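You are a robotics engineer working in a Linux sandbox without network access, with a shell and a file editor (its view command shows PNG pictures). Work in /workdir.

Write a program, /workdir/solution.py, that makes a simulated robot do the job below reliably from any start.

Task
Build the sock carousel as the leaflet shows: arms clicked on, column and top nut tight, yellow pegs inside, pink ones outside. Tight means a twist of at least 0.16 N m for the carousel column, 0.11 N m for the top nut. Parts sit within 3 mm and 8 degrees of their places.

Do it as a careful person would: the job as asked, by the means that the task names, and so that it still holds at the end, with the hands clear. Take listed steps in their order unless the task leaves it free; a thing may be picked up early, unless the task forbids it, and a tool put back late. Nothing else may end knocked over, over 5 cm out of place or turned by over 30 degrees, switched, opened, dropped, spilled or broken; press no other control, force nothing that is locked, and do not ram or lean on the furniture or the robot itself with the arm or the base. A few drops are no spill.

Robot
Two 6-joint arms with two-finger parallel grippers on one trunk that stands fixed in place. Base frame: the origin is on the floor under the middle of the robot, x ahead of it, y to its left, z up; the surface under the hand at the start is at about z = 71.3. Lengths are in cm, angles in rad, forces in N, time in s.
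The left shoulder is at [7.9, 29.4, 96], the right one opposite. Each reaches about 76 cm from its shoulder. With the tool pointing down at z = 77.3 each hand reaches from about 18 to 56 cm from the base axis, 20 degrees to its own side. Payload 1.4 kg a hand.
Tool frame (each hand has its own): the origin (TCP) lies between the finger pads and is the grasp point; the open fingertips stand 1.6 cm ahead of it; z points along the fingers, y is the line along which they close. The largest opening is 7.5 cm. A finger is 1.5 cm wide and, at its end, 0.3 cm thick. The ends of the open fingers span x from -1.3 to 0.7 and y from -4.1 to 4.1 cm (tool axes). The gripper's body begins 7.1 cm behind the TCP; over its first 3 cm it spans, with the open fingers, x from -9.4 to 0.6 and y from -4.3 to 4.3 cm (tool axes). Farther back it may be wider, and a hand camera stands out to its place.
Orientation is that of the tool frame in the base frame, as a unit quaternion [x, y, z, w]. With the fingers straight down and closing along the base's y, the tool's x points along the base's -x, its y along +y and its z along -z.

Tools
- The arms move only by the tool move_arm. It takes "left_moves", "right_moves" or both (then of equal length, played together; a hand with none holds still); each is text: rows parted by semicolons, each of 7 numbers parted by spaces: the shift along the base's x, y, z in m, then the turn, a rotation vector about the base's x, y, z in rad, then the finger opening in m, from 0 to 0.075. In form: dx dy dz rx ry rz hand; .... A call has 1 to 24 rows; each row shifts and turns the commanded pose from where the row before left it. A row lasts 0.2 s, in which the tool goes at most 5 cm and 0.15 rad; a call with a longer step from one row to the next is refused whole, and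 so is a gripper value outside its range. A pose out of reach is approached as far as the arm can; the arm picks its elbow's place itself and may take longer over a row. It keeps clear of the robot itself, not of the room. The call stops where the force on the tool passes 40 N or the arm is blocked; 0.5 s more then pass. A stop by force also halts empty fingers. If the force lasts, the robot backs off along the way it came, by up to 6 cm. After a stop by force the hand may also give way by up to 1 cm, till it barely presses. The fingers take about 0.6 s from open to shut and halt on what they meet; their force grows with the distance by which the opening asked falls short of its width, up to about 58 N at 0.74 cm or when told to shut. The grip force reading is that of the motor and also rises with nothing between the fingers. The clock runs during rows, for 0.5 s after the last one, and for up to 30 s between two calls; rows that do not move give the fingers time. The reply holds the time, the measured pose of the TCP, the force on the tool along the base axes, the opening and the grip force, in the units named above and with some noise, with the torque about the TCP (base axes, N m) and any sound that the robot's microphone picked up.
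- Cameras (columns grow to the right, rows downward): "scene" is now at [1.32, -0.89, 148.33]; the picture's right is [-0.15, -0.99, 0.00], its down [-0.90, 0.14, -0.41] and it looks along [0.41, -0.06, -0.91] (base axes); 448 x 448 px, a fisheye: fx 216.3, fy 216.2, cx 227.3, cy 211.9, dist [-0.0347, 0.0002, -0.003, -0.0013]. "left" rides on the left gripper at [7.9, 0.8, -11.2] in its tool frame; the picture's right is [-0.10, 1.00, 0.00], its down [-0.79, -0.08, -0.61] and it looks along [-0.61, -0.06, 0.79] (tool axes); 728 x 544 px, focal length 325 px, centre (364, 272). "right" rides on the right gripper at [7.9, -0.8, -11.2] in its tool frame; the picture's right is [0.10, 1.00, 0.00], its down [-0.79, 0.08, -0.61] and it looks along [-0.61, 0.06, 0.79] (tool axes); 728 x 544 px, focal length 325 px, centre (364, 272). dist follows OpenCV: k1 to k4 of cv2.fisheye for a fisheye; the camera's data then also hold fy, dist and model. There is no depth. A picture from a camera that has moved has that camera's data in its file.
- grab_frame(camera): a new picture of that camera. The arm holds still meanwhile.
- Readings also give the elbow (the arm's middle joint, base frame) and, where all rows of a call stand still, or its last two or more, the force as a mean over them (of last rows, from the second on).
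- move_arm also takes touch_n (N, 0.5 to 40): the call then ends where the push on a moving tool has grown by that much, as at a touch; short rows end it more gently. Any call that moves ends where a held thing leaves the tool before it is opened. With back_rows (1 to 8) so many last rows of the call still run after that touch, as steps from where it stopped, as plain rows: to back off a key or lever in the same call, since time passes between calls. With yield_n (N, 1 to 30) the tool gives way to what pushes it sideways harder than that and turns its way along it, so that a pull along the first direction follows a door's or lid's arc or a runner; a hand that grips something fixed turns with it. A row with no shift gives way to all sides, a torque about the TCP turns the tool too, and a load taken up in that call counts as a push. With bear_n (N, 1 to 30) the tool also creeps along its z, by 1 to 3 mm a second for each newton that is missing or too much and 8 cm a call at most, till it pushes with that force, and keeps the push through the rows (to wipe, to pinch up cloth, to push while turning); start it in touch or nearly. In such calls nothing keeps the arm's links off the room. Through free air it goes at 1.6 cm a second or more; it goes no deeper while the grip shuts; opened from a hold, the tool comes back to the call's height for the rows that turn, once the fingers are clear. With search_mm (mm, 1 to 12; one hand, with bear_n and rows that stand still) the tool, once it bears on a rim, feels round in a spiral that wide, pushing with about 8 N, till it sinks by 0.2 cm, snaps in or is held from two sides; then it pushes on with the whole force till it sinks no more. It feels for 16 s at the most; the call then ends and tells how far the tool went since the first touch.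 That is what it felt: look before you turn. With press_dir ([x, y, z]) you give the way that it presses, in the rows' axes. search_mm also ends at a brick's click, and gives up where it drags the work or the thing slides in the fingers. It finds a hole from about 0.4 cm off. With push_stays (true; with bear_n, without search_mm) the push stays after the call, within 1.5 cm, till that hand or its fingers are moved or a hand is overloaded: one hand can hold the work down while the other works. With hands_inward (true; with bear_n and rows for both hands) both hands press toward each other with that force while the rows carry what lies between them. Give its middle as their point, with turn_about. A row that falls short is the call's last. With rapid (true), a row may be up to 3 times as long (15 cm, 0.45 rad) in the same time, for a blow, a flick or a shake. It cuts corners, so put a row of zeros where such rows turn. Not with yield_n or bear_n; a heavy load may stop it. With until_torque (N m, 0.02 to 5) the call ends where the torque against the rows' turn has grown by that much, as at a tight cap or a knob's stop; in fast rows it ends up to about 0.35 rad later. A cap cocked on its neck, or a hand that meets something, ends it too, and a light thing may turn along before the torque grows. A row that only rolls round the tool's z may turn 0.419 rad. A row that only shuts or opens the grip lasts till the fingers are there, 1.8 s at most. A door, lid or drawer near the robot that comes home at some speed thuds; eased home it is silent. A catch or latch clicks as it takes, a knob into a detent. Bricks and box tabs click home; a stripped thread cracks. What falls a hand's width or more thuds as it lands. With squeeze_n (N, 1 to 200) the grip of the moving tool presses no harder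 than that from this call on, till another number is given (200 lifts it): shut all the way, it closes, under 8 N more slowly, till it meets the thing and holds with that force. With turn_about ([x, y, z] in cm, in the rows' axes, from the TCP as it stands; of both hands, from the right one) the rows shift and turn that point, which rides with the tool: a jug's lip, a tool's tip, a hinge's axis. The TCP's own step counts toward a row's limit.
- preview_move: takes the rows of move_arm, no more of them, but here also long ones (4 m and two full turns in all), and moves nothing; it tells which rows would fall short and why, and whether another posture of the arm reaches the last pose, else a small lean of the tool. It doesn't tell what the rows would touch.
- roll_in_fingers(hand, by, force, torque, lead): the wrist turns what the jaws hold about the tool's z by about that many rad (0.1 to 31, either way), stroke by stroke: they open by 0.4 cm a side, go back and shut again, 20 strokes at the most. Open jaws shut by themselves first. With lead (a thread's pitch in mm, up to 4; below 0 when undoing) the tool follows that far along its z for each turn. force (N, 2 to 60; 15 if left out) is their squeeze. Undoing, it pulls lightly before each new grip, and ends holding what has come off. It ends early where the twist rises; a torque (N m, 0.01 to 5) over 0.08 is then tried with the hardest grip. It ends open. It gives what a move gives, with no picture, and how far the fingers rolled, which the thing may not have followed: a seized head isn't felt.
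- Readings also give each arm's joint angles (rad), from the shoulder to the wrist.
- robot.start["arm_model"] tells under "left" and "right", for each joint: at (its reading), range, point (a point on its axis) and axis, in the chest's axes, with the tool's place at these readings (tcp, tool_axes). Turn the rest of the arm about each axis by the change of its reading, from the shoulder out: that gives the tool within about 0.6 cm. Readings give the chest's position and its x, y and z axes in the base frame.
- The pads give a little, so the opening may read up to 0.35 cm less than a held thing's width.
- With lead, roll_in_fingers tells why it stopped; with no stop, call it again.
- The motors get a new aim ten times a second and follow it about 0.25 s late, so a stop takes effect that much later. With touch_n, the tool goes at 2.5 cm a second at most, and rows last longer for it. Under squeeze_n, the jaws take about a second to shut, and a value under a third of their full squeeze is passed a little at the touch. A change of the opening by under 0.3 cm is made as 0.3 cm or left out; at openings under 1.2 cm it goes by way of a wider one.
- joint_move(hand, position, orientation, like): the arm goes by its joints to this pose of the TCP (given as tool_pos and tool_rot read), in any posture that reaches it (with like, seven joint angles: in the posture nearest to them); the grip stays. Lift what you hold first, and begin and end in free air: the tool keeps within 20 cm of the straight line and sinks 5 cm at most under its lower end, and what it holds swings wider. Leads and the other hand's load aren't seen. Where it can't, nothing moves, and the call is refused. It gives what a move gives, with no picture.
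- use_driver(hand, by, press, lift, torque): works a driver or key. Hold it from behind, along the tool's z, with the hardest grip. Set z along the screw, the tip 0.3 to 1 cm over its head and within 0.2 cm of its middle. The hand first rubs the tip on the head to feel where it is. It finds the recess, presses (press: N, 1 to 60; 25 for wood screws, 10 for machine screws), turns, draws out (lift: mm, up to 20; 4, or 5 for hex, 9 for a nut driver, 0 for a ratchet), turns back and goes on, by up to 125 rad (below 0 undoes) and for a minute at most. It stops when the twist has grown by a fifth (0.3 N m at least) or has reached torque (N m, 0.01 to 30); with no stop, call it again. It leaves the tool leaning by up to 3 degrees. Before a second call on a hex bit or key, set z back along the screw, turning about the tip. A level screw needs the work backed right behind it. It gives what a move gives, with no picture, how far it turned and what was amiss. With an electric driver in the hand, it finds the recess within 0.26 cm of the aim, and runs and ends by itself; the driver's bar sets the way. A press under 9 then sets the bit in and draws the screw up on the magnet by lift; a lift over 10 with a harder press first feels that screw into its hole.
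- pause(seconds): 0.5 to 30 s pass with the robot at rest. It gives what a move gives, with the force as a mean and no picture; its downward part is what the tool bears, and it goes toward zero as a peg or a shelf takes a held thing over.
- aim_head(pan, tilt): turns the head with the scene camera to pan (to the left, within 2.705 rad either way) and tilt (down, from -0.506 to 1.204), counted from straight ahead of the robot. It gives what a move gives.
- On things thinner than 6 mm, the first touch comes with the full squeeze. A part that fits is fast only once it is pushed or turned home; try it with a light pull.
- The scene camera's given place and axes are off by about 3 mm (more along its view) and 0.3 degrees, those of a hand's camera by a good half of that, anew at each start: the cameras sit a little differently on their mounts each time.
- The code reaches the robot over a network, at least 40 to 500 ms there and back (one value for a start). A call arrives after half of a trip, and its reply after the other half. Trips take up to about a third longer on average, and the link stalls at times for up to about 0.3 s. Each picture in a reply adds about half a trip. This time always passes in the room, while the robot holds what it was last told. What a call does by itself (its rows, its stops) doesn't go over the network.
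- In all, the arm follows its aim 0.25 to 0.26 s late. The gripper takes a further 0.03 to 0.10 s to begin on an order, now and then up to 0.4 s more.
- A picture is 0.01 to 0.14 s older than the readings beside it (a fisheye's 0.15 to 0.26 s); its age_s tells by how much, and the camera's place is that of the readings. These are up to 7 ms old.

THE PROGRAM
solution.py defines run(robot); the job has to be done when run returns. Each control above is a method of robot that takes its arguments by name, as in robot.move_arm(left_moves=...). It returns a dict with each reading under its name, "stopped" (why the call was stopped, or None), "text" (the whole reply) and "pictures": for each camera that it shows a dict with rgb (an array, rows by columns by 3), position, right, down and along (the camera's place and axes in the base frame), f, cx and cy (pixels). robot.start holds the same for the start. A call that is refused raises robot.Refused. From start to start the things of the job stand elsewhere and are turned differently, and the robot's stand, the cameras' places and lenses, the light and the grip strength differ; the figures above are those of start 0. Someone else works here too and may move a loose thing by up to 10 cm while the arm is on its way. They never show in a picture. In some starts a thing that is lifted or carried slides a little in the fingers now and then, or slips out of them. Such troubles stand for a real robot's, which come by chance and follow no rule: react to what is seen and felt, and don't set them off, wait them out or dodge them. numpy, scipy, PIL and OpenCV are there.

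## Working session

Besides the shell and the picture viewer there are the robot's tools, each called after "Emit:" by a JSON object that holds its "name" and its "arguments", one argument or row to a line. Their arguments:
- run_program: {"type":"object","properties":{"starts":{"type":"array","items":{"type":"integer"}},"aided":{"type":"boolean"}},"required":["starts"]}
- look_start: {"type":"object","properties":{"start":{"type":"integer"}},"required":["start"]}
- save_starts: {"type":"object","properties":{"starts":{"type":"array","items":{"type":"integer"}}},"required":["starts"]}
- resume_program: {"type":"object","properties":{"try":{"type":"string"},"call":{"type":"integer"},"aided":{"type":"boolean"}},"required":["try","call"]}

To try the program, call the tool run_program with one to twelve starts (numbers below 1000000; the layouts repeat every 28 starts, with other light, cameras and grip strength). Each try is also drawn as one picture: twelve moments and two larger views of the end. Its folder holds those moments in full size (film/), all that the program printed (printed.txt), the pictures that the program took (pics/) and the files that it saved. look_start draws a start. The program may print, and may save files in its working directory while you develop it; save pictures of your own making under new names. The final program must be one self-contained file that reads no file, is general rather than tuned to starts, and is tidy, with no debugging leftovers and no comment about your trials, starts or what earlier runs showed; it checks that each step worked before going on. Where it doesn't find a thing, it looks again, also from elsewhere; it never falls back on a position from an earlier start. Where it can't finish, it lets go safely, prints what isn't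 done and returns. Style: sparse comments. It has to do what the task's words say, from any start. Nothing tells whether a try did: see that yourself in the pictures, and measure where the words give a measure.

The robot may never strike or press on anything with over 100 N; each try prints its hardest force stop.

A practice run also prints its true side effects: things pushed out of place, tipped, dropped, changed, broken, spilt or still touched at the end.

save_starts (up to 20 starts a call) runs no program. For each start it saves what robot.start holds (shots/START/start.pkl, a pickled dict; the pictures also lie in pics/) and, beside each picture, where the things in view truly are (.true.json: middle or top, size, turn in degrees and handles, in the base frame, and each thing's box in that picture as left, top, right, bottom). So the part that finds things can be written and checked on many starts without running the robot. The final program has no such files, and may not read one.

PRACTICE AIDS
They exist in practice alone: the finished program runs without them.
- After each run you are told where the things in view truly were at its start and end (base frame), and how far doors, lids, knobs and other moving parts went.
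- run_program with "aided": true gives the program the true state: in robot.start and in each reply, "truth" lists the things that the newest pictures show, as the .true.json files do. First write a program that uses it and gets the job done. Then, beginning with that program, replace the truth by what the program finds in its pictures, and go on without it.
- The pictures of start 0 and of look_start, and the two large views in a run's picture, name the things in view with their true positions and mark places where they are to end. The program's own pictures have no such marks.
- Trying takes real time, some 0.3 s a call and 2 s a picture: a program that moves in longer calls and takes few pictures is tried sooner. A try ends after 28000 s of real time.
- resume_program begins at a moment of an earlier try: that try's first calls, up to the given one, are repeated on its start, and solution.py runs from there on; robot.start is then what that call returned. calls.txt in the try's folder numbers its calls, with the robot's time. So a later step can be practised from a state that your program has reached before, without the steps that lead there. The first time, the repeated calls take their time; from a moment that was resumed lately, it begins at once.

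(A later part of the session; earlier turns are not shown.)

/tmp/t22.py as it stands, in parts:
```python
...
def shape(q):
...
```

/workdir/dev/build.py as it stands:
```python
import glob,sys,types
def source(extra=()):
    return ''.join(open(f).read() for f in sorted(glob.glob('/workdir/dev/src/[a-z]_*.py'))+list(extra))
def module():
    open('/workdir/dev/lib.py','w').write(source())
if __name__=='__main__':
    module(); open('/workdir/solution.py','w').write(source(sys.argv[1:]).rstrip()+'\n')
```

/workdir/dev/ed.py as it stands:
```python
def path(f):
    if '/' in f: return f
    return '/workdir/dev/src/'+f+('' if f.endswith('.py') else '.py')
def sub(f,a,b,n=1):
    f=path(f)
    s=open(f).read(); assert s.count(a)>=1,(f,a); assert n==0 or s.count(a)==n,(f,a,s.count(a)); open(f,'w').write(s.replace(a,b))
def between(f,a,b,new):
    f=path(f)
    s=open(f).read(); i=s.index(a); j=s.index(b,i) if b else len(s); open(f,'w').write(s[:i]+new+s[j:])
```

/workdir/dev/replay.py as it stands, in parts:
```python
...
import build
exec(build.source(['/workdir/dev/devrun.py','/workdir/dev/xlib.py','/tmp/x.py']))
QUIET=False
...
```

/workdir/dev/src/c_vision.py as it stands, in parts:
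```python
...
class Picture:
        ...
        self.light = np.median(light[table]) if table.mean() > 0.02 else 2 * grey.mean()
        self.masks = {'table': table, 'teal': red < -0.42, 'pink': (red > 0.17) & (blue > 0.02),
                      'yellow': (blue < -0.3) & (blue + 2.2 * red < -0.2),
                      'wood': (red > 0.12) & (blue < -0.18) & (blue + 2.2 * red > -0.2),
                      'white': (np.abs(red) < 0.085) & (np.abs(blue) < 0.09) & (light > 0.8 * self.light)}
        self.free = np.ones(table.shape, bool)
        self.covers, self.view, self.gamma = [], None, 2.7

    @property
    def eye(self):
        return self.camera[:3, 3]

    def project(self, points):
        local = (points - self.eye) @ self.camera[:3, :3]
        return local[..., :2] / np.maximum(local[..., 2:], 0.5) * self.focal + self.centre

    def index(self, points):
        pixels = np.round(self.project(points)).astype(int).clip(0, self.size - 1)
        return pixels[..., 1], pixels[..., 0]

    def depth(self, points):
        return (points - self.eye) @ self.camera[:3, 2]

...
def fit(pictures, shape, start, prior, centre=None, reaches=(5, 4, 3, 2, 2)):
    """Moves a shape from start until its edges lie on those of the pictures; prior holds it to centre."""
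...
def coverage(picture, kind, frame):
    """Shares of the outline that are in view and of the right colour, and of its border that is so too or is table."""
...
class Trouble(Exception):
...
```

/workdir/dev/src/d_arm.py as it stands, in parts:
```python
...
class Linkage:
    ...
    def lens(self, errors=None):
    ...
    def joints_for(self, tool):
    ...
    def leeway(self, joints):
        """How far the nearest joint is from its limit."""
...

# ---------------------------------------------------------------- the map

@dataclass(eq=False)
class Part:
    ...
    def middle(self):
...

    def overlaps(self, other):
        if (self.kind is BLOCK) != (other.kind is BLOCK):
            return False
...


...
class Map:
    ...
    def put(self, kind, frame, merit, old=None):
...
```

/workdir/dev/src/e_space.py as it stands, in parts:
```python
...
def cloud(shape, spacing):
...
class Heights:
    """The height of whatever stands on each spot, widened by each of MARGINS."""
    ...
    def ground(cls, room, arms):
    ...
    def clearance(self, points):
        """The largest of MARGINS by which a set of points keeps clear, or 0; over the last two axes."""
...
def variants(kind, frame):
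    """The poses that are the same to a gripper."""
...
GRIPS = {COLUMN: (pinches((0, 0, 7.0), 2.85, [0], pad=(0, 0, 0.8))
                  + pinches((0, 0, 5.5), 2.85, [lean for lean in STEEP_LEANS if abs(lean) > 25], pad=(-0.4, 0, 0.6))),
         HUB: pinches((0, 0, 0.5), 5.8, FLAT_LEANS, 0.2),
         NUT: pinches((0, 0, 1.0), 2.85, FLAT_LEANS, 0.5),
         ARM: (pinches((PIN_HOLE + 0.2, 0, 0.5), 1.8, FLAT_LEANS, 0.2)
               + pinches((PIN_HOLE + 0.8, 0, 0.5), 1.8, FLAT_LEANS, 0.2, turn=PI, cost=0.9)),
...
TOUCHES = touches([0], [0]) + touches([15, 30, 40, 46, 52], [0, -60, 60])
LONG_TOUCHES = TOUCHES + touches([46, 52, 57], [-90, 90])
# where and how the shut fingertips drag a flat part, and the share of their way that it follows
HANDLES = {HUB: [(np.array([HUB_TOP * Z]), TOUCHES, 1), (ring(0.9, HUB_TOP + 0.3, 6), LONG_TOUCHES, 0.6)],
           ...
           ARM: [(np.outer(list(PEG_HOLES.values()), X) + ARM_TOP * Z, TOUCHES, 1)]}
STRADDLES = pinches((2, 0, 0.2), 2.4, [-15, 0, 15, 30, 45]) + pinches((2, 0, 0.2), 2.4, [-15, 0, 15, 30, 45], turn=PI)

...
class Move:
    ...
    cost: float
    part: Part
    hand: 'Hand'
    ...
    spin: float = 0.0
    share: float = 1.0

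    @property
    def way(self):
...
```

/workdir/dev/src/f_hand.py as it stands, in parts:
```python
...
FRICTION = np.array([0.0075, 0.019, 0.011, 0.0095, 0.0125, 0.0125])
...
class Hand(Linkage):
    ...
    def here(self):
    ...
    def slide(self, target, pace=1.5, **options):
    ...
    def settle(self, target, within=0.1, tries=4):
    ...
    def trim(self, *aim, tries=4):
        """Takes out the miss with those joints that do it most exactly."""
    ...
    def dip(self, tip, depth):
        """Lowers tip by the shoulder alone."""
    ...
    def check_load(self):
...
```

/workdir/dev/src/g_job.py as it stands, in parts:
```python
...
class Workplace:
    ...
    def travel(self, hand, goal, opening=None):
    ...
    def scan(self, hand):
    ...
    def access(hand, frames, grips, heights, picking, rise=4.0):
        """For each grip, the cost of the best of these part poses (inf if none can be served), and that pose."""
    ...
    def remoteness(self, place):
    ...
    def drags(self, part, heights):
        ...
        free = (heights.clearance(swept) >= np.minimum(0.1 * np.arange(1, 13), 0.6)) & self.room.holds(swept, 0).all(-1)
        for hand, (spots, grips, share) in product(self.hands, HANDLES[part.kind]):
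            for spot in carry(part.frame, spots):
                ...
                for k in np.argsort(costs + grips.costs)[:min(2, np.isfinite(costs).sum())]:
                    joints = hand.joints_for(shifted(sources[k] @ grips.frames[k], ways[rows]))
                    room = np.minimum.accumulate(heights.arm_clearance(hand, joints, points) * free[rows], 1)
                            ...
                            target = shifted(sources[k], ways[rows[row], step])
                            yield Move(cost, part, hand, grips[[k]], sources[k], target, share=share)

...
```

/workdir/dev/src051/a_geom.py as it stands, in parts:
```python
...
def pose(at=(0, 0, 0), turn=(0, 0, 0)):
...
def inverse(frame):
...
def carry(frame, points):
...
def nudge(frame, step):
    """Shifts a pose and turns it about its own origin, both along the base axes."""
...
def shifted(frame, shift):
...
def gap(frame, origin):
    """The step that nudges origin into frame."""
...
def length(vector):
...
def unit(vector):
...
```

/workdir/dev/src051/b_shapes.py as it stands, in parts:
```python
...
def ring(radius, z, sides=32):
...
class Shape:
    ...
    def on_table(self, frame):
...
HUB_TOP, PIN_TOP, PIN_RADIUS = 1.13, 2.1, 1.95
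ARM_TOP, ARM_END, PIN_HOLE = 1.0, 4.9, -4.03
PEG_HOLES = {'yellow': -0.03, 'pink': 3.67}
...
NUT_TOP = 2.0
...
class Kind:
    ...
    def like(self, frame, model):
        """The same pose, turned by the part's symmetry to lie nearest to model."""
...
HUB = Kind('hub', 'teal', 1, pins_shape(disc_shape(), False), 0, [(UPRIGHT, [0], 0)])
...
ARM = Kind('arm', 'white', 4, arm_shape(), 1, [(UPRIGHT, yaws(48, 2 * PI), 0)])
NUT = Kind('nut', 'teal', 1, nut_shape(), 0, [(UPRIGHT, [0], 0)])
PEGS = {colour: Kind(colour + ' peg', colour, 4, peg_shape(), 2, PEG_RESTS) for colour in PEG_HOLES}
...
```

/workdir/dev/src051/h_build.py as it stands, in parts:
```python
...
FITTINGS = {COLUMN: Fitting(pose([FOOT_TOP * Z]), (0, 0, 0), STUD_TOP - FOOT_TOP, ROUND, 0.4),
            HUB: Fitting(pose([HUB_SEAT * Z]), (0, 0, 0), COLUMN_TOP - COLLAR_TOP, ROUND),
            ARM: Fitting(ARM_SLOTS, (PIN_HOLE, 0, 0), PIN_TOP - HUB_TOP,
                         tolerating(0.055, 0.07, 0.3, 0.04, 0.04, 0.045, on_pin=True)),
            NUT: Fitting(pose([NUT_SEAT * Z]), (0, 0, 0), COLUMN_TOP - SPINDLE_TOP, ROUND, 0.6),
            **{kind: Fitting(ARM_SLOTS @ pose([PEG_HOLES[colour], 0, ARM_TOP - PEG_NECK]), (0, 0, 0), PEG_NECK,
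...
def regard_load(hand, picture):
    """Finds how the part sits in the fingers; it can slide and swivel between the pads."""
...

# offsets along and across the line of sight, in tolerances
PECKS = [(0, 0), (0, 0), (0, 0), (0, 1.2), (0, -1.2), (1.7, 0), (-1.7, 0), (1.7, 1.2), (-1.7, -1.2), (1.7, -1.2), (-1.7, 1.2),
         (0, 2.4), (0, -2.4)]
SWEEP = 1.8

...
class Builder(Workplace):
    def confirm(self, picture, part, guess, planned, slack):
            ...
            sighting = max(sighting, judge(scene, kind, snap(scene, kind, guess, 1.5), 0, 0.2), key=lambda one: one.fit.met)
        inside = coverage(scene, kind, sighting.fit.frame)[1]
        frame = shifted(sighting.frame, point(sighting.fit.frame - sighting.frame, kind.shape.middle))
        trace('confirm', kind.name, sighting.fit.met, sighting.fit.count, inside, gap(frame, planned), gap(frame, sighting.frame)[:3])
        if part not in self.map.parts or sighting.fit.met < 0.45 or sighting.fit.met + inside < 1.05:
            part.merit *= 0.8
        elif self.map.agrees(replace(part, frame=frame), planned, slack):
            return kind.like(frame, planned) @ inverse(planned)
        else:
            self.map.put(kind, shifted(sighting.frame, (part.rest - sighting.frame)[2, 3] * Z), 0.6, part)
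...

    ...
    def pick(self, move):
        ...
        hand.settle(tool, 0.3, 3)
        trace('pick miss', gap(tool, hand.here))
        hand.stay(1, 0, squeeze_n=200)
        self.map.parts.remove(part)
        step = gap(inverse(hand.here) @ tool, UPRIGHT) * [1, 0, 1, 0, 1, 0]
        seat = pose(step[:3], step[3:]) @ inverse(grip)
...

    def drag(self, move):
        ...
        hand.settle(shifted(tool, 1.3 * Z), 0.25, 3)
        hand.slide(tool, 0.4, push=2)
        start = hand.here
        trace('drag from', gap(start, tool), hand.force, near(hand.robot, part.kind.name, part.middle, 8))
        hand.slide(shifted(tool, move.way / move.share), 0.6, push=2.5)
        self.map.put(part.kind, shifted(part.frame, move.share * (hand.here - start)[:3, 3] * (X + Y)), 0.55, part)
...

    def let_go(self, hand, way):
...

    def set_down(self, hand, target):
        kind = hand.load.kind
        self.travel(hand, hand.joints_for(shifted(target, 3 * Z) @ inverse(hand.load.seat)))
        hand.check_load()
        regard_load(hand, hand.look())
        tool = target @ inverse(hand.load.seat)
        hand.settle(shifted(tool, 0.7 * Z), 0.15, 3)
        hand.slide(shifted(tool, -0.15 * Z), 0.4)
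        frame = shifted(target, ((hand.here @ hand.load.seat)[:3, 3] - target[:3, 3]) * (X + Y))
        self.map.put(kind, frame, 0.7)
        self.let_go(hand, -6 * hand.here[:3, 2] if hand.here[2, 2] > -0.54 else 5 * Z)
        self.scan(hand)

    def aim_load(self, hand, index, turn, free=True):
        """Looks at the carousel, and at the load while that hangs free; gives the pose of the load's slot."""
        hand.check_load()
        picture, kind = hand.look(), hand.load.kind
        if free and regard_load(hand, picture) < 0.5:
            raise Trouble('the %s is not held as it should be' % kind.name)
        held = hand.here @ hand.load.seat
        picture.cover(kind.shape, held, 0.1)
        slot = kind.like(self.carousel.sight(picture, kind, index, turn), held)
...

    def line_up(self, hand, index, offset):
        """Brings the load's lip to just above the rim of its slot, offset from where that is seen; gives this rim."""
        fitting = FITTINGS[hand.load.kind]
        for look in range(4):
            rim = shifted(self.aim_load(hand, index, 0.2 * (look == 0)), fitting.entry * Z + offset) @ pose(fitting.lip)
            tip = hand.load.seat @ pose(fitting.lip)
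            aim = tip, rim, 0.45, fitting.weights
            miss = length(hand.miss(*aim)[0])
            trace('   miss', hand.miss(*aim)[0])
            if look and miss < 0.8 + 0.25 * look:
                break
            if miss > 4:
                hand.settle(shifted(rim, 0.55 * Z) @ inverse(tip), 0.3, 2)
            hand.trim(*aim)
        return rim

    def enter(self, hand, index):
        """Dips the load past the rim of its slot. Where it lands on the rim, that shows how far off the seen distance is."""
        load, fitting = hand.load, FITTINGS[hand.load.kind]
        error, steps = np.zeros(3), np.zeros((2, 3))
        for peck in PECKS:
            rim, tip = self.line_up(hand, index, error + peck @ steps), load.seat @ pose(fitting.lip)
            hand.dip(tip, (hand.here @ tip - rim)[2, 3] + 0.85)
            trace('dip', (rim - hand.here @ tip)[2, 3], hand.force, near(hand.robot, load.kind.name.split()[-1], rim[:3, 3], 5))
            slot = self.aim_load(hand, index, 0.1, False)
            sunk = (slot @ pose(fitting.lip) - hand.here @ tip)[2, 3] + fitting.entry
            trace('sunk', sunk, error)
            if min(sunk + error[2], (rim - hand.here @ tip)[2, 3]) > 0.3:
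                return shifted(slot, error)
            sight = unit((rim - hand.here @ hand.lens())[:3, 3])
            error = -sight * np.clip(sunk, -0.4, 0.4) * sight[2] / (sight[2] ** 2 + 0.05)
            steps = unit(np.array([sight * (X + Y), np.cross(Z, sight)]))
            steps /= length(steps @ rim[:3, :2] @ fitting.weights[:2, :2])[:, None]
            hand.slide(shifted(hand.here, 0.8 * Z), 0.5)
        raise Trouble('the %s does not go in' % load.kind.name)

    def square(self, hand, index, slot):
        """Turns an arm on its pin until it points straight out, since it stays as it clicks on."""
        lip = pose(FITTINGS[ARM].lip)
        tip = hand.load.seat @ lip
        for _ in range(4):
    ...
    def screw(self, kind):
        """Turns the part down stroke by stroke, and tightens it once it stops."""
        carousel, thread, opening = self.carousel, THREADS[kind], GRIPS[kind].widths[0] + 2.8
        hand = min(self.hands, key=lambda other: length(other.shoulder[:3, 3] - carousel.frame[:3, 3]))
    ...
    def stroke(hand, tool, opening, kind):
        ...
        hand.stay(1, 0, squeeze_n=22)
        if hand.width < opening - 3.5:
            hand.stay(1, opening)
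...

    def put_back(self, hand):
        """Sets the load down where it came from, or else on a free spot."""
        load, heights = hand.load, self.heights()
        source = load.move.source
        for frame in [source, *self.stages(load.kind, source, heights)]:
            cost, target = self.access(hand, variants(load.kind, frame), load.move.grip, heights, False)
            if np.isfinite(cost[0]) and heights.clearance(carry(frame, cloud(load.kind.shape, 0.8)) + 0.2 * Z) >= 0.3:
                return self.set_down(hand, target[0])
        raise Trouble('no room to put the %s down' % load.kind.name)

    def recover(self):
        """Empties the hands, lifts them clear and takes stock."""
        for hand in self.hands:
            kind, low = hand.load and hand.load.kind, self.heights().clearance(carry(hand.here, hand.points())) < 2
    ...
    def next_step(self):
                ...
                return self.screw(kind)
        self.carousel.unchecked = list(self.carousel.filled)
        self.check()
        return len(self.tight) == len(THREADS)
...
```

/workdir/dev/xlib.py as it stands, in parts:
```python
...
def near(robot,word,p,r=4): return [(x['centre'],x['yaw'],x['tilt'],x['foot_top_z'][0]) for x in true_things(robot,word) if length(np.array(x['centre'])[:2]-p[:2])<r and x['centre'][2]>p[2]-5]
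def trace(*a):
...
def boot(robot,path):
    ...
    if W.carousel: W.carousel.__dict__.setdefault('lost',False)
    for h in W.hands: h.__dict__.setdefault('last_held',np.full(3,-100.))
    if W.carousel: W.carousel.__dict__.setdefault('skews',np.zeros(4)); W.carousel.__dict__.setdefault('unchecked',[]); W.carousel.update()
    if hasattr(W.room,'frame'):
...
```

```bash
cd /workdir && grep -n "^NUT_TOP\|NUT_TOP =\|PEG_NECK =\|PEG_NECK,\|^FOOT_TOP\|^HUB_TOP\|^ARM_" dev/src/b_shapes.py | head; cat > /tmp/e.py <<'E'
from ed import *
sub('h_build','''        self.carousel.unchecked = list(self.carousel.filled)
''','''        self.carousel.unchecked = [entry for entry in self.carousel.filled if entry[0] in (NUT, *PEGS.values())]
''')
between('h_build','''# offsets along and across the line of sight''','''SWEEP = 1.8''','''class Hunch:
    """Guesses at how far a slot truly lies from where it is seen. A picture tells least along its line of sight."""
    GRID = np.array(list(product(np.linspace(-3, 3, 25), *[np.linspace(-3, 3, 7)] * 2)))

    def __init__(self, sight, weights):
        self.errors = self.GRID @ [0.2 * sight, 0.045 * X, 0.045 * Y] - 0.04 * sight
        self.odds, self.weights = (1 + self.GRID ** 2 / 6).prod(1) ** -3.5, weights

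    def chance(self, misses):
        return np.exp(-length(misses @ self.weights) ** 2 / 2)

    def best(self):
        shares = self.chance(self.errors[:, None] - self.errors) * self.odds
        return np.average(self.errors, 0, shares[shares.sum(1).argmax()])

    def landed(self, seen):
        """The load has come down on the rim, or on its bevel, and is seen this far from the rim's middle."""
        misses = seen - self.errors
        heights = misses[:, 2] + 0.1 * self.chance(misses / 2)
        self.odds *= (1 - 0.8 * self.chance(misses)) * (0.05 + np.exp(-(heights / 0.08) ** 2 / 2))


''')
between('h_build','''    def line_up(''','''    def square(''','''    def line_up(self, hand, index, offset):
        """Brings the load's lip to just above the rim of its slot, offset from where that is seen; gives this rim."""
        kind, fitting = hand.load.kind, FITTINGS[hand.load.kind]
        for look in range(4):
            rim = shifted(self.aim_load(hand, index, 0.2 * (look == 0)), fitting.entry * Z + offset) @ pose(fitting.lip)
            tip = hand.load.seat @ pose(fitting.lip)
            if not hand.reaches(shifted(rim, np.outer([1, fitting.rest - fitting.entry], Z)) @ inverse(tip)).all():
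                raise Trouble('the %s is held too much askew' % kind.name)
            aim = tip, rim, 0.45, fitting.weights
            miss = length(hand.miss(*aim)[0])
            trace('   miss', hand.miss(*aim)[0])
            if look and miss < 0.8 + 0.25 * look:
                break
            if miss > 4:
                hand.settle(shifted(rim, 0.55 * Z) @ inverse(tip), 0.3, 2)
            hand.trim(*aim)
        if length(hand.miss(*aim)[0]) > 4:
            raise Trouble('the %s does not come in line' % kind.name)
        return rim

    def enter(self, hand, index):
        """Dips the load past the rim of its slot, and learns from each landing on the rim; gives the slot's pose."""
        load, fitting = hand.load, FITTINGS[hand.load.kind]
        sight = unit(hand.here[:3] @ (load.seat @ pose(fitting.lip) - hand.lens())[:, 3])
        hunch = Hunch(sight, self.carousel.slot(load.kind, index)[:3, :2] @ fitting.weights[:2, :2])
        for _ in range(10):
            error = hunch.best()
            rim, tip = self.line_up(hand, index, error), load.seat @ pose(fitting.lip)
            hand.dip(tip, (hand.here @ tip - rim)[2, 3] + 0.85)
            trace('dip', (rim - hand.here @ tip)[2, 3], hand.force, near(hand.robot, load.kind.name.split()[-1], rim[:3, 3], 5))
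            slot = self.aim_load(hand, index, 0.1, False)
            seen = (hand.here @ tip - slot @ pose(fitting.lip))[:3, 3] - fitting.entry * Z
            trace('sunk', -seen[2], error, seen)
            if min((error - seen)[2], (rim - hand.here @ tip)[2, 3]) > 0.3:
                return shifted(slot, error)
            hunch.landed(seen)
            hand.slide(shifted(hand.here, 0.8 * Z), 0.5)
        raise Trouble('the %s does not go in' % load.kind.name)

''')
between('h_build','''    def set_down(''','''    def aim_load(''','''    def set_down(self, hand, target):
        """Puts the load on the table, as nearly at target as the way it sits in the fingers allows."""
        load = hand.load

        def best_tool():
            exact, planned = target @ inverse(load.seat), target @ load.move.grip.frames[0]
            tools = nudge(exact, np.outer(np.linspace(0, 1, 8), gap(planned, exact)))
            fits = hand.reaches(tools) & hand.reaches(shifted(tools, 3 * Z))
            chosen = tools[fits.argmax() if fits.any() else -1]
            return shifted(chosen, (carry(exact, load.points)[:, 2].min() - carry(chosen, load.points)[:, 2].min()) * Z)
        self.travel(hand, hand.joints_for(shifted(best_tool(), 3 * Z)))
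        hand.check_load()
        regard_load(hand, hand.look())
        tool = best_tool()
        hand.settle(shifted(tool, 0.7 * Z), 0.15, 3)
        hand.slide(shifted(tool, -0.15 * Z), 0.4)
        self.map.put(load.kind, shifted(target, (hand.here @ load.seat - target)[:3, 3] * (X + Y)), 0.7)
        self.let_go(hand, -6 * hand.here[:3, 2] if hand.here[2, 2] > -0.54 else 5 * Z)
        self.scan(hand)

''')
between('h_build','''    def put_back(''','''    def recover(''','''    def put_back(self, hand):
        """Sets the load down where that is easiest, be it where it came from."""
        load, heights, options = hand.load, self.heights(), []
        stages = list(self.stages(load.kind, load.move.source, heights))
        for frame in [load.move.source] * (not load.move.part.perched) + list(self.random.permutation(stages)[:80]):
            cost, target = self.access(hand, variants(load.kind, frame), load.move.grip, heights, False)
            if np.isfinite(cost[0]) and heights.clearance(carry(frame, cloud(load.kind.shape, 0.8)) + 0.2 * Z) >= 0.3:
                options.append((2 * cost[0] + 0.2 * self.remoteness(frame[:3, 3]) - 2 * frame[2, 2], target[0]))
        if not options:
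            raise Trouble('no room to put the %s down' % load.kind.name)
        self.set_down(hand, min(options, key=lambda option: option[0])[1])

''')
sub('h_build','''        trace('pick miss', gap(tool, hand.here))
''','''        trace('pick miss', gap(tool, hand.here))
        if length(gap(tool, hand.here)[:3]) > 0.7:
            raise Trouble('the fingers do not get round the %s' % part.kind.name)
''')
sub('h_build','''        inside = coverage(scene, kind, sighting.fit.frame)[1]
''','''        seen, inside = coverage(scene, kind, sighting.fit.frame)[:2]
''')
sub('h_build','''        if part not in self.map.parts or sighting.fit.met < 0.45 or sighting.fit.met + inside < 1.05:
            part.merit *= 0.8
''','''        if part not in self.map.parts or sighting.fit.met < 0.45 or sighting.fit.met + inside < 1.05:
            if part in self.map.parts and others and seen < 0.35 and part.looks > 2:
                return kind.like(guess, planned) @ inverse(planned)
            part.merit *= 0.8 if inside > 0.2 else 0.5
''')
sub('h_build',"sighting.fit.count, inside, gap","sighting.fit.count, inside, seen, gap")
sub('h_build','''        hand.slide(tool, 0.4, push=2)
''','''        hand.slide(tool, 0.4, push=0.8 * move.push)
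''')
sub('h_build',"0.6, push=2.5)","0.6, push=move.push)")
sub('h_build',"GRIPS[kind].widths[0] + 2.8","GRIPS[kind].widths[0] + 2.7")
sub('h_build',"hand.width < opening - 3.5","hand.width < GRIPS[kind].widths[0] - 0.9")
between('e_space','''# where and how the shut fingertips drag''','''STRADDLES''','''# where and how the shut fingertips drag a flat part, the share of their way that it follows, and their push
HANDLES = {HUB: [(np.array([HUB_TOP * Z]), TOUCHES, 1, 2.5), (ring(0.9, HUB_TOP + 0.3, 6), LONG_TOUCHES, 0.6, 2.5)],
           NUT: [(ring(2.0, NUT_TOP - 0.4, 12), LONG_TOUCHES, 1, 0.8), (ring(0.7, NUT_TOP, 8), LONG_TOUCHES, 0.4, 2.5)],
           ARM: [(np.outer(list(PEG_HOLES.values()), X) + ARM_TOP * Z, TOUCHES, 1, 2.5)]}
''')
sub('e_space','''    share: float = 1.0
''','''    share: float = 1.0
    push: float = 0.0
''')
sub('g_job',"(spots, grips, share) in","(spots, grips, share, push) in")
sub('g_job',"target, share=share)","target, share=share, push=push)")
sub('g_job',"shifted(sources[k] @ grips.frames[k], ways[rows]))","shifted(sources[k] @ grips.frames[k], ways[rows] - 0.4 * hooking * Z))")
sub('d_arm','''

# ---------------------------------------------------------------- the map''','''
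    def reaches(self, tools):
        return self.leeway(self.joints_for(tools)) > 0


# ---------------------------------------------------------------- the map''')
sub('d_arm','''    def overlaps(self, other):''','''    @property
    def perched(self):
        """Whether it rests on more than the table."""
        return not any(abs(self.kind.shape.on_table(self.frame)[2, 3] - self.frame[2, 3]) < 0.3
                       and abs(np.arccos(rest[2, 2]) - np.arccos(self.frame[2, 2].clip(-1, 1))) < 0.2 for rest, _, _ in self.kind.rests)

    def overlaps(self, other):''')
sub('/workdir/dev/xlib.py',"""    for h in W.hands: h.__dict__.setdefault('last_held',np.full(3,-100.))
""","""    for h in W.hands: h.__dict__.setdefault('last_held',np.full(3,-100.)); h.__dict__.setdefault('usual_leads',np.array([-FRICTION,FRICTION]))
    W.ground=Heights.ground(W.room,W.hands)
""")
E
dev/py /tmp/e.py && : > /tmp/x.py && dev/go 51.4 348 "W.attempt(W.next_step)"; sed -n 1,84p dev/src/b_shapes.py; cat dev/replay.py
```

```text
78:FOOT_TOP, STUD_TOP = 2.2, 3.6
80:HUB_TOP, PIN_TOP, PIN_RADIUS = 1.13, 2.1, 1.95
81:ARM_TOP, ARM_END, PIN_HOLE = 1.0, 4.9, -4.03
83:PEG_NECK, PEG_TOP = 4.0, 5.3
84:NUT_TOP = 2.0
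runs/051_start4
# ---------------------------------------------------------------- the parts

def ring(radius, z, sides=32):
    return radius * outward(np.arange(sides) * 2 * PI / sides) + z * Z


def oblong(half_x, half_y, z, x=0.0, y=0.0):
    return np.array([[x + a * half_x, y + b * half_y, z] for a, b in ((1, -1), (1, 1), (-1, 1), (-1, -1))])


class Shape:
    """Convex solids, each lofted through level outlines, with the edges that a picture can show."""

    def __init__(self):
        self.solids, self.planes, self.holes, self.edge_list = [], [], [], []

    def solid(self, *levels, creases=(), outline=True):
        levels = np.array(levels)
        following = np.roll(levels, -1, 1)
        sides = unit(np.cross(following[:-1] - levels[:-1], levels[1:] - levels[:-1]))
        top = np.tile(Z, (1, levels.shape[1], 1))
        faces = np.concatenate([-top, sides, top])
        for i, k in np.ndindex(levels.shape[:2]):
            if outline or i in creases:
                self.edge_list.append((levels[i, k], following[i, k], faces[i, k], faces[i + 1, k], i in creases))
            if outline and i + 1 < len(levels):
                self.edge_list.append((levels[i, k], levels[i + 1, k], sides[i, k - 1], sides[i, k], False))
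        self.solids.append(levels.reshape(-1, 3))
        self.planes.append((np.vstack([sides.reshape(-1, 3), -Z, Z]),
                            np.r_[(sides * levels[:-1]).sum(2).ravel(), -levels[0, 0, 2], levels[-1, 0, 2]]))
        return self.finish()

    def hole(self, rim, facing=Z):
        self.holes.append((rim, facing))
        self.edge_list += [(a, b, facing, facing, True) for a, b in zip(rim, np.roll(rim, -1, 0))]
        return self.finish()

    def add(self, other, frame):
        turn, at = frame[:3, :3], frame[:3, 3]
        self.solids += [carry(frame, solid) for solid in other.solids]
        self.planes += [(normals @ turn.T, offsets + normals @ turn.T @ at) for normals, offsets in other.planes]
        self.edge_list += [(turn @ a + at, turn @ b + at, turn @ face_a, turn @ face_b, crease)
                           for a, b, face_a, face_b, crease in other.edge_list]
        return self.finish()

    def finish(self):
        self.start, self.end, self.face_a, self.face_b, self.crease = map(np.array, zip(*self.edge_list))
        self.corners = np.vstack(self.solids)
        self.middle = (self.corners.min(0) + self.corners.max(0)) / 2
        self.radius = length(self.corners - self.middle).max()
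        return self

    def hides(self, points, eye, margin=-0.01):
        hidden = np.zeros(len(points), bool)
        for normals, offsets in self.planes:
            slope = (eye - points) @ normals.T + 1e-12
            reach = (offsets + margin - points @ normals.T) / slope
            hidden |= np.where(slope < 0, reach, 0).max(1) < np.where(slope > 0, reach, 1).min(1)
        return hidden

    def edges(self, eye, step):
        """Points on the edges seen from eye, with the edges' directions."""
        sight = eye - (self.start + self.end) / 2
        a, b = (sight * self.face_a).sum(1) > 0, (sight * self.face_b).sum(1) > 0
        shown = np.flatnonzero((a != b) | (self.crease & a & b))
        span = self.end[shown] - self.start[shown]
        count = np.maximum(1, np.round(length(span) / step - 1)).astype(int)
        index = np.repeat(np.arange(len(shown)), count)
        share = (np.arange(len(index)) - (np.cumsum(count) - count)[index] + 1) / (count[index] + 1)
        points = self.start[shown][index] + span[index] * share[:, None]
        free = ~self.hides(points, eye)
        return points[free], unit(span)[index][free], np.minimum(1, length(span) / count / step)[index][free]

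    def on_table(self, frame):
        return shifted(frame, (TABLE - carry(frame, self.corners)[:, 2].min()) * Z)


FOOT_TOP, STUD_TOP = 2.2, 3.6
COLLAR_TOP, SPINDLE_TOP, COLUMN_TOP = 8.5, 10.75, 11.9
HUB_TOP, PIN_TOP, PIN_RADIUS = 1.13, 2.1, 1.95
ARM_TOP, ARM_END, PIN_HOLE = 1.0, 4.9, -4.03
PEG_HOLES = {'yellow': -0.03, 'pink': 3.67}
PEG_NECK, PEG_TOP = 4.0, 5.3
NUT_TOP = 2.0
"""from replay import *; W=replay('41', 'state path'): a robot that gives back the logged replies in their order"""
import sys,glob,os; sys.path.insert(0,'/workdir/dev')
import build
exec(build.source(['/workdir/dev/devrun.py','/workdir/dev/xlib.py','/tmp/x.py']))
QUIET=False
from film import runlog,shots,dec
class End(Exception): pass
class Fake:
    class Refused(Exception): pass
    def __init__(s,L,first=0): s.start=L['start']; s.L=[e for e in L['log'] if e['n']>first]; s.k=0
    def __getattr__(s,name):
        def f(**kw):
            if s.k>=len(s.L): raise End()
            e=s.L[s.k]; s.k+=1
            if e['kind']!=name: raise End('call %d: %s, logged %s'%(e['n'],name,e['kind']))
            if 'r' not in e: raise s.Refused(e['refused'])
            return undo(e)
        return f
def undo(e):
    r=dict(e['r'])
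    if r.get('pictures'): r['pictures']={c:dec(p) for c,p in r['pictures'].items()}
    return r
def replay(run,path=None):
    d,L=runlog(run); os.makedirs('/tmp/rep',exist_ok=True); os.chdir('/tmp/rep')
    if path is None: W=WORK[0]=Builder(Logged(Fake(L))); return W
    if isinstance(path,int): path=d+'/state_%d.pkl'%path
    import re; return boot(Fake(L,int(re.findall(r'(\d+)\.pkl',path)[0])),path)[1]
def at(run,path,call):
    """the state at path, with the hands as they were at call, and that call's picture"""
    W=replay(run,path); d,L=runlog(run); pic=None
    for e in L['log']:
        if W.robot.n<e['n']<=call and 'r' in e:
            r=undo(e)
            if e['kind']!='grab_frame':
                for h in W.hands: h.note(r)
            elif e['n']==call:
                c=e['kw']['camera']; h=W.hands[c=='right']; shot=r['pictures'][c]; W.robot.truth=r.get('truth')
                if c=='scene': return W,None,plan_view(shot)
                h.read(h.reading,camera_pose(shot)@inverse(h.mount)); return W,h,h.develop(shot)
def tile(ims,nc,name='/workdir/dev/a.png'):
    ims=list(ims)
    while len(ims)%nc: ims.append(0*ims[0])
    cv2.imwrite(name,np.vstack([np.hstack(ims[i:i+nc]) for i in range(0,len(ims),nc)]))
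def masks(p):
    im=np.uint8(p.rgb[...,::-1]*0.5)
    for k,c in dict(table=(120,60,0),teal=(200,200,0),pink=(180,100,255),yellow=(0,220,220),wood=(30,90,160),white=(255,255,255)).items(): im[p.masks[k]]=c
    im[~p.free]//=3; return im
```

Emit:
{"name": "resume_program", "arguments": {
  "try": "051_start4",
  "call": 348,
  "aided": true
}}

```text
start 4: the program ran to its end; ended at 752 s after 35 calls; force stops 0; side effects: none; picture: runs/052_start4/film.png
truly, at the start (base frame, cm): weighted carousel foot middle [28.9, 16.9, 75.8], turned -47.0 degrees; carousel hub middle [48.3, 14.9, 75.1], turned -132.0 degrees; carousel arm middle [32.4, -6.7, 74.5], turned -34.0 degrees; carousel arm middle [35.3, -0.9, 74.5], turned -47.0 degrees; carousel arm middle [40.3, 0.6, 74.5], turned -38.0 degrees; carousel arm middle [70.5, -4.1, 74.5], turned -6.0 degrees; yellow sock peg middle [61.8, -24.1, 76.6], turned -107.0 degrees; yellow sock peg middle [25.9, -0.1, 76.6], turned -67.0 degrees; yellow sock peg middle [64.0, 0.8, 76.6], turned 13.0 degrees; yellow sock peg middle [43.1, -7.5, 76.6], turned 120.0 degrees; pink sock peg middle [58.8, -28.0, 76.6], turned -64.0 degrees; pink sock peg middle [45.0, -21.1, 76.6], turned 169.0 degrees; pink sock peg middle [48.2, 2.1, 76.6], turned 155.0 degrees; carousel column middle [42.1, 22.9, 75.6], turned 93.0 degrees; top nut middle [59.5, 4.4, 75.0], turned 139.0 degrees; sock middle [42.3, -60.3, 71.8], its own corners (two of the hem, then the upper outer ends) [[60.1, -52.8, 72.2], [39.4, -51.7, 71.5], [26.9, -73.1, 71.6], [34.3, -76.5, 71.7]], the middle of its top edge [46.2, -56.8, 71.5], 100% lying open
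truly, at the end (base frame, cm): weighted carousel foot middle [28.9, 16.9, 75.8], turned -48.0 degrees; carousel hub middle [28.9, 17.0, 85.8], turned 98.0 degrees; carousel arm middle [23.0, 16.0, 86.4], turned -170.0 degrees; carousel arm middle [34.9, 17.8, 86.4], turned 8.0 degrees; carousel arm middle [29.9, 11.1, 86.4], turned -80.0 degrees; carousel arm middle [28.1, 22.9, 86.4], turned 98.0 degrees; yellow sock peg middle [61.8, -24.1, 76.6], turned -107.0 degrees; yellow sock peg middle [25.9, -0.1, 76.6], turned -67.0 degrees; yellow sock peg middle [43.1, -7.5, 76.6], turned 120.0 degrees; pink sock peg middle [58.8, -28.0, 76.6], turned -64.0 degrees; pink sock peg middle [45.0, -21.1, 76.6], turned 169.0 degrees; carousel column middle [28.9, 16.9, 82.1], turned -140.0 degrees; top nut middle [59.5, 4.4, 75.0], turned 139.0 degrees; crank grip middle [20.5, 33.9, 75.7], turned 135.0 degrees; axle cap middle [29.7, 40.3, 74.7], turned 135.0 degrees; thumb nut middle [18.7, 44.9, 74.7], turned 135.0 degrees
```

```bash
cd /workdir && cat runs/052_start4/printed.txt | tail -5; cut -c1-190 runs/052_start4/trace.txt | grep -v "held\|miss" | head -40; cat dev/sum.py
```

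```text
[348] move arm 2.77 right [0.7] [0.24] [1.8] 2 [68.76 -6.11 74.49]
[350] confirm arm 0.99 110.00 0.83 1.00 [0.03 0.06 0.11 0.   0.   0.  ] [-0.02 -0.    0.01]
[354] confirm arm 0.99 124.00 0.96 1.00 [ 0.18 -0.22 -0.12 -0.    0.   -0.01] [ 0.32 -0.   -0.12]
   [359] met 0.83/57 0.89/741 dz -0.00 spun [ 0.02 -0.06  0.12] [  0.1   0.2 -78.7] [(101.0, 0)] SKEW seen -0.2 true 0 ERR arm lean 40 along 0.06 prior 0.10 lat 0.03
   [364] met 0.88/52 0.90/782 dz -0.08 spun [ 0.01 -0.06  0.17] [  0.1  -0.  -78.3] [(101.0, 0)] SKEW seen -1.1 true -1 ERR arm lean 40 along 0.01 prior 0.05 lat 0.11
   [369] met 0.80/52 0.90/787 dz 0.01 spun [ 0.01 -0.03  0.08] [  0.1   0.2 -78.3] [(101.0, 0)] SKEW seen -1.4 true -1 ERR arm lean 40 along -0.03 prior 0.02 lat 0.07
[370] dip 0.79 [-1.1 -0.9  0.1] [([27.8, 22.8, 86.5], 100.0, 2, 85.9)]
   [371] met 0.79/60 0.92/835 dz -0.02 spun [-0.02 -0.12  0.13] [ -0.6   0.1 -77.9] [(101.0, 1)] SKEW seen -1.8 true -1 ERR arm lean 40 along -0.01 prior 0.03 lat 0.02
[371] sunk 0.79 [ 0.01 -0.04  0.02] [ 0.02  0.   -0.79]
[371] square [ 0.    0.    0.   -0.31 -0.21  1.23] [-1.1 -0.9  0.1]
   [373] met 0.75/59 0.92/841 dz -0.01 spun [-0.01 -0.16  0.17] [ -1.5  -0.1 -77.6] [(102.0, 1)] SKEW seen -1.8 true -2 ERR arm lean 40 along 0.03 prior 0.08 lat 0.11
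[373] square [ 0.    0.    0.   -0.1  -0.01  1.23] [-3.1 -3.5  0.1]
   [375] met 0.78/59 0.91/842 dz 0.00 spun [-0.01 -0.16  0.16] [ -1.1  -0.3 -77.6] [(102.0, 1)] SKEW seen -1.4 true -1 ERR arm lean 40 along 0.04 prior 0.08 lat 0.10
[375] square [ 0.    0.    0.   -0.11 -0.03  0.95] [-1.7 -1.2  1.3]
[376] push 6 [-0.5 -1.   7.3] 
[377] push 12 [ 1.6  2.5 13.5] snap
   [379] met 0.78/57 0.92/849 dz -0.03 spun [-0.01 -0.04  0.09] [ -1.   -0.3 -77.5] [(102.0, 1)] SKEW seen -1.3 true -1 ERR arm lean 40 along 0.07 prior 0.12 lat 0.12
[379] skew [ 0.77 -1.16 -1.31  0.57]
[379] seated [-0.02  0.12 -0.09 -0.01  0.   -0.02] [-0.4 -1.4  2.7] [([27.8, 22.8, 86.4], 101.0, 1, 85.8)]
   [383] met 0.82/51 0.95/647 dz 0.02 spun [ 0.03 -0.06  0.12] [  0.2   0.1 -80.9] [(98.0, 0)] 
[383] inspect arm 2 0.01 met 0.96 113.00 colour 0.96 0.94
"""python3 dev/sum.py RUN.start ... : one line a move"""
import sys,re,glob
for run in sys.argv[1:]:
  a,_,b=run.partition('.')
  for d in sorted(glob.glob('/workdir/runs/%03d_start%s'%(int(a),b or '*')),key=lambda d:int(d.split('start')[1])):
    out=[]
    for l in open(d+'/trace.txt'):
        m=re.match(r'\[(\d+)\] (\w+) (.*)',l)
        if not m: continue
        n,w,rest=int(m[1]),m[2],m[3]
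        if w=='move':
            k=re.match(r'(\D+) ([\d.]+) (\w)\w+ \[(.*?)\] \[(.*?)\] \[(.*?)\] (\w+)',rest)
            out.append([n,'%s%s%s%.0f%s'%(k[1][0].upper() if k[7]!='None' else ('>' if float(k[6])==0 else '~')+k[1][0],'',k[3],float(k[4])*57.3,'w' if k[6].strip()=='1.98' else '')])
        elif w=='dip' and out: out[-1][1]+='.'
        elif w=='TROUBLE':
            t=' !'+rest.replace('the ','').replace('is not where it was','moved')[:34]
            if out: out[-1][1]+= '!' if t in out[-1][1] else t
        elif w=='spin': out.append([n,'spin'])
    print(d[-11:].split('/')[-1],' | '.join('%d %s'%tuple(o) for o in out),'| end',n)
```

```bash
cd /workdir && cat dev/film.py | head -30; cat > /tmp/p.py <<'E'
from replay import *
T=pickle.load(open('/workdir/dev/truth.pkl','rb'))
print(type(T), list(T)[:3] if isinstance(T,dict) else len(T))
for s in range(28):
    for x in T[s]:
        if any(w in x['name'] for w in ('peg','arm','hub','nut','column')) and 'thumb' not in x['name']:
            if ('column' in x['name'] and abs(x['tilt']-90)>3) or ('column' not in x['name'] and x['tilt']>3) or x['foot_top_z'][0]>74.15: print(s,x['name'],x['centre'],x['yaw'],x['tilt'],x['foot_top_z'])
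        if 'block' in x['name']: print(s,'   block',x['centre'],x['yaw'])
E
dev/py /tmp/p.py
```

```text
"""python3 dev/film.py RUN 'call numbers' ncols scale box"""
import pickle,sys,cv2,numpy as np,glob
def runlog(run):
    n,_,st=str(run).partition('.')
    d=sorted(glob.glob(f'/workdir/runs/{int(n):03d}_start{st or "*"}'))[0]
    return d,pickle.load(open(d+'/log.pkl','rb'))
def shots(L):
    for e in L['log']:
        for c,p in (e.get('r',{}).get('pictures') or {}).items(): yield e['n'],c,p,e
def dec(p): return dict(p,rgb=cv2.imdecode(p['rgb'],1))
if __name__=='__main__':
    d,L=runlog(sys.argv[1]); P=list(shots(L)); print([n for n,*_ in P])
    want=eval(sys.argv[2]); nc=int(sys.argv[3]); sc=float(sys.argv[4]); x0,y0,x1,y1=eval(sys.argv[5]) if len(sys.argv)>5 else (0,0,728,420)
    ims=[]
    for k,(n,c,p,e) in enumerate(P):
        if n in want or k-len(P) in want:
            im=dec(p)['rgb'][...,::-1]
            if im.shape[1]!=728: im=cv2.copyMakeBorder(im,0,96,0,280,0)
            im=cv2.resize(im[y0:y1,x0:x1],None,fx=sc,fy=sc,interpolation=cv2.INTER_CUBIC if sc>1 else cv2.INTER_AREA)
            cv2.putText(im,'%d %s'%(n,c[0]),(5,20),0,0.6,(0,255,255),2); ims.append(im)
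    while len(ims)%nc: ims.append(np.zeros_like(ims[0]))
    cv2.imwrite('/workdir/dev/a.png',np.vstack([np.hstack(ims[i:i+nc]) for i in range(0,len(ims),nc)]))
<class 'dict'> [0, 1, 2]Traceback (most recent call last):
  File "/tmp/p.py", line 6, in <module>
    if any(w in x['name'] for w in ('peg','arm','hub','nut','column')) and 'thumb' not in x['name']:
       ~~~^^^^^^^^^^^^^^^^^^^^^^^^^^^^^^^^^^^^^^^^^^^^^^^^^^^^^^^^^^^^
  File "/tmp/p.py", line 6, in <genexpr>
    if any(w in x['name'] for w in ('peg','arm','hub','nut','column')) and 'thumb' not in x['name']:
                ~^^^^^^^^
TypeError: string indices must be integers, not 'str'
```

```bash
cd /workdir && cat > /tmp/p.py <<'E'
from replay import *
T=pickle.load(open('/workdir/dev/truth.pkl','rb'))
print(type(T[0]), str(T[0])[:600])
E
dev/py /tmp/p.py; cat dev/sim.py; cat dev/simall
```

```text
<class 'dict'> {'things': [{'name': 'weighted carousel foot', 'centre': [32.7, 24.5, 75.8], 'size': [13.2, 13.2, 3.6], 'yaw': -36.0, 'tilt': 0, 'foot_top_z': [74.0, 77.6]}, {'name': 'carousel hub', 'centre': [74.6, 6.7, 75.1], 'size': [5.8, 5.8, 2.1], 'yaw': 25.0, 'tilt': 0, 'foot_top_z': [74.0, 76.1]}, {'name': 'carousel arm', 'centre': [37.4, -1.4, 74.5], 'size': [9.8, 1.8, 1.0], 'yaw': -51.0, 'tilt': 0, 'foot_top_z': [74.0, 75.0]}, {'name': 'carousel arm', 'centre': [27.2, 6.5, 74.5], 'size': [9.8, 1.8, 1.0], 'yaw': 29.0, 'tilt': 0, 'foot_top_z': [74.0, 75.0]}, {'name': 'carousel arm', 'centre': [39.1, 6.
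"""offline planning on true layouts: python3 dev/sim.py 'starts' [v]"""
import sys,time,json,pickle; sys.path.insert(0,'/workdir/dev')
import build
exec(build.source()); np.set_printoptions(precision=1,suppress=True,linewidth=200)
def trace(*a): pass
NAMES={'weighted carousel foot':FOOT,'carousel hub':HUB,'carousel arm':ARM,'yellow sock peg':PEGS['yellow'],'pink sock peg':PEGS['pink'],'carousel column':COLUMN,'top nut':NUT,'peg block':BLOCK}
class Rob: pass
DB=pickle.load(open('/workdir/dev/truth.pkl','rb'))
def state(path):
    reg={'kind%d'%i:k for i,k in enumerate(KINDS)}; reg.update({'cls'+n:v for n,v in globals().items() if isinstance(v,type)}); reg['robot']=None; reg['none']=None
    class U(pickle.Unpickler):
        def persistent_load(s,k): return reg[k]
    return U(open(path,'rb')).load()
def world(s):
    W=state(DB[s]['state']); old=W.map.parts; W.map.parts=[]; W.doubt=0
    p=DB[s]['scene']; W.room=W.map.room=Room(plan_view(dict(p,rgb=cv2.imdecode(p['rgb'],1))))
    for t in DB[s]['things']:
        if t['name']=='carousel leaflet': W.room.leaflet=pose([*t['centre'][:2],74],heading(W.room.leaflet[:3,0])*Z)@pose(-9.65*X)
    W.ground=Heights.ground(W.room,W.hands)
    for h in W.hands: h.aim=h.reading=W.parking(h); h.errors=USUAL_ERRORS.copy()
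    for t in DB[s]['things']:
        c=np.array(t['centre'])
        if t['name']=='weighted carousel foot': W.carousel=Carousel(c); W.carousel.spun=about(Z,W.random.uniform(0,PI/2))
        elif t['name'] in NAMES:
            k=NAMES[t['name']]; rest=k.rests[0][0]; yaw=np.radians(t['yaw'])
            if k is COLUMN:
                m=[p for p in old if p.kind is COLUMN][0]; rest=UPRIGHT if t['tilt']<10 else rest; yaw=heading(m.frame[:3,2])
            f=lying_at(k,rest,yaw,c)
            if k in PEGS.values():
                if t['tilt']>20: f=pose(c)@about(Z,np.radians(LEAN_YAW))@about(X,np.radians(t['tilt']))@pose(-k.shape.middle)
                else: f=shifted(f,(t['foot_top_z'][0]-74)*Z)
            W.map.parts.append(Part(k,f,0.9,looks=3,rest=f))
    return W
LEAN_YAW=45
def picture(W,marks=(),k=6):
    H=W.heights(); im=np.uint8(255-np.clip((H.top-74)*25+40*(H.top>74),0,255)); im=cv2.cvtColor(im,cv2.COLOR_GRAY2BGR)
    P=lambda p:(int((p[1]-H.CORNER[1])/H.STEP),int((p[0]-H.CORNER[0])/H.STEP))
    for h in W.hands:
        for r in (56,66,72): cv2.circle(im,P(h.shoulder[:2,3]),int(r/H.STEP),(200,150,150),1)
    for q in W.map.parts:
        col={'yellow':(0,200,220),'pink':(180,100,255),'teal':(140,140,0),'wood':(30,90,160),'white':(255,100,0)}[q.kind.colour]
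        cv2.fillConvexPoly(im,cv2.convexHull(np.int32([P(p) for p in carry(q.frame,q.kind.shape.corners)])),col)
        if q.kind is ARM: cv2.circle(im,P(point(q.frame,[PIN_HOLE,0,0])),3,(0,0,0),-1)
    for p in marks: cv2.circle(im,P(p),22,(0,0,255),2)
    return np.ascontiguousarray(im[150:530,100:760][::-1,::-1])
if __name__=='__main__':
  ims=[]
  for s in eval(sys.argv[1]):
    t0=time.time()
    try: W=world(s)
    except Exception as e: print(s,'no world',repr(e)); continue
    C=W.carousel; out=[]; bad=[]; im0=None; marks=[]; W0=world(s)
    for kind in FITTINGS:
        n=0
        while W.loose(kind) and W.map.of(kind):
            try:
                m=(not C.count(ARM) and W.rescue()) or W.choose(kind); n+=1
                if n>8+kind.count: raise Trouble('loops')
            except Trouble as e:
                ps=list(W.map.of(kind)); bad.append((kind.name,str(e)[:20],[(p.middle[:2],int(min(length((p.middle-h.shoulder[:3,3])[:2]) for h in W.hands))) for p in ps])); marks+=[p.middle for p in ps]
                W.map.parts=[p for p in W.map.parts if p not in ps]; break
            if m.spin: out.append('s%.0f'%(m.spin*57.3)); C.spun=about(Z,m.spin)@C.spun
            out.append('%s%s%s%.0f:%.1f'%(kind.name[0].upper() if (m.index is not None) else '~>'[int(m.grip.widths[0]==0)]+m.part.kind.name[0],m.hand.name[0],'*' if m.grip.costs[0]-0.5*m.grip.leans[0]**2>0.1 else '',m.grip.leans[0]*57.3,m.cost))
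            if not m.grip.widths[0]:
                r=(m.part.middle-m.hand.shoulder[:3,3])[:2]; out[-1]+='[d%.0f roll%.0f way%.0f@%.0f yaw%.0f]'%(length(r),np.degrees(m.hand.joints_for(m.source@m.grip.frames[0])[5]),length(m.way),np.degrees(wrap(heading(m.way)-heading(r))),np.degrees(wrap(heading(m.part.frame[:3,0])-heading(r))))
            if (m.index is not None): W.map.parts.remove(m.part); C.filled.append((kind,m.index)); C.update()
            else: m.part.frame=m.target if m.grip.widths[0] else shifted(m.part.frame,m.way)
        while W.loose(kind): C.filled.append((kind,[i for i in range(4) if (kind,i) not in C.filled][0])); C.update()
    print(s,'%.0fs'%(time.time()-t0),' '.join(out),'\n     BAD %s'%bad if bad else '',flush=True)
    im=picture(W0,marks); cv2.putText(im,str(s),(5,25),0,0.9,(0,0,255),2); ims.append(im)
  while len(ims)%3: ims.append(0*ims[0])
  cv2.imwrite('/workdir/dev/%s.png'%(sys.argv[2] if len(sys.argv)>2 else 'a'),np.vstack([np.hstack(ims[i:i+3]) for i in range(0,len(ims),3)]))
#!/bin/bash
cd /workdir; A=${1:-"list(range(28))"}
(timeout 570 python3 dev/sim.py "$A[::2]" a > /tmp/s1.txt 2>&1 &  timeout 570 python3 dev/sim.py "$A[1::2]" b > /tmp/s2.txt 2>&1; wait); cat /tmp/s1.txt /tmp/s2.txt | cut -c1-${2:-330}
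```

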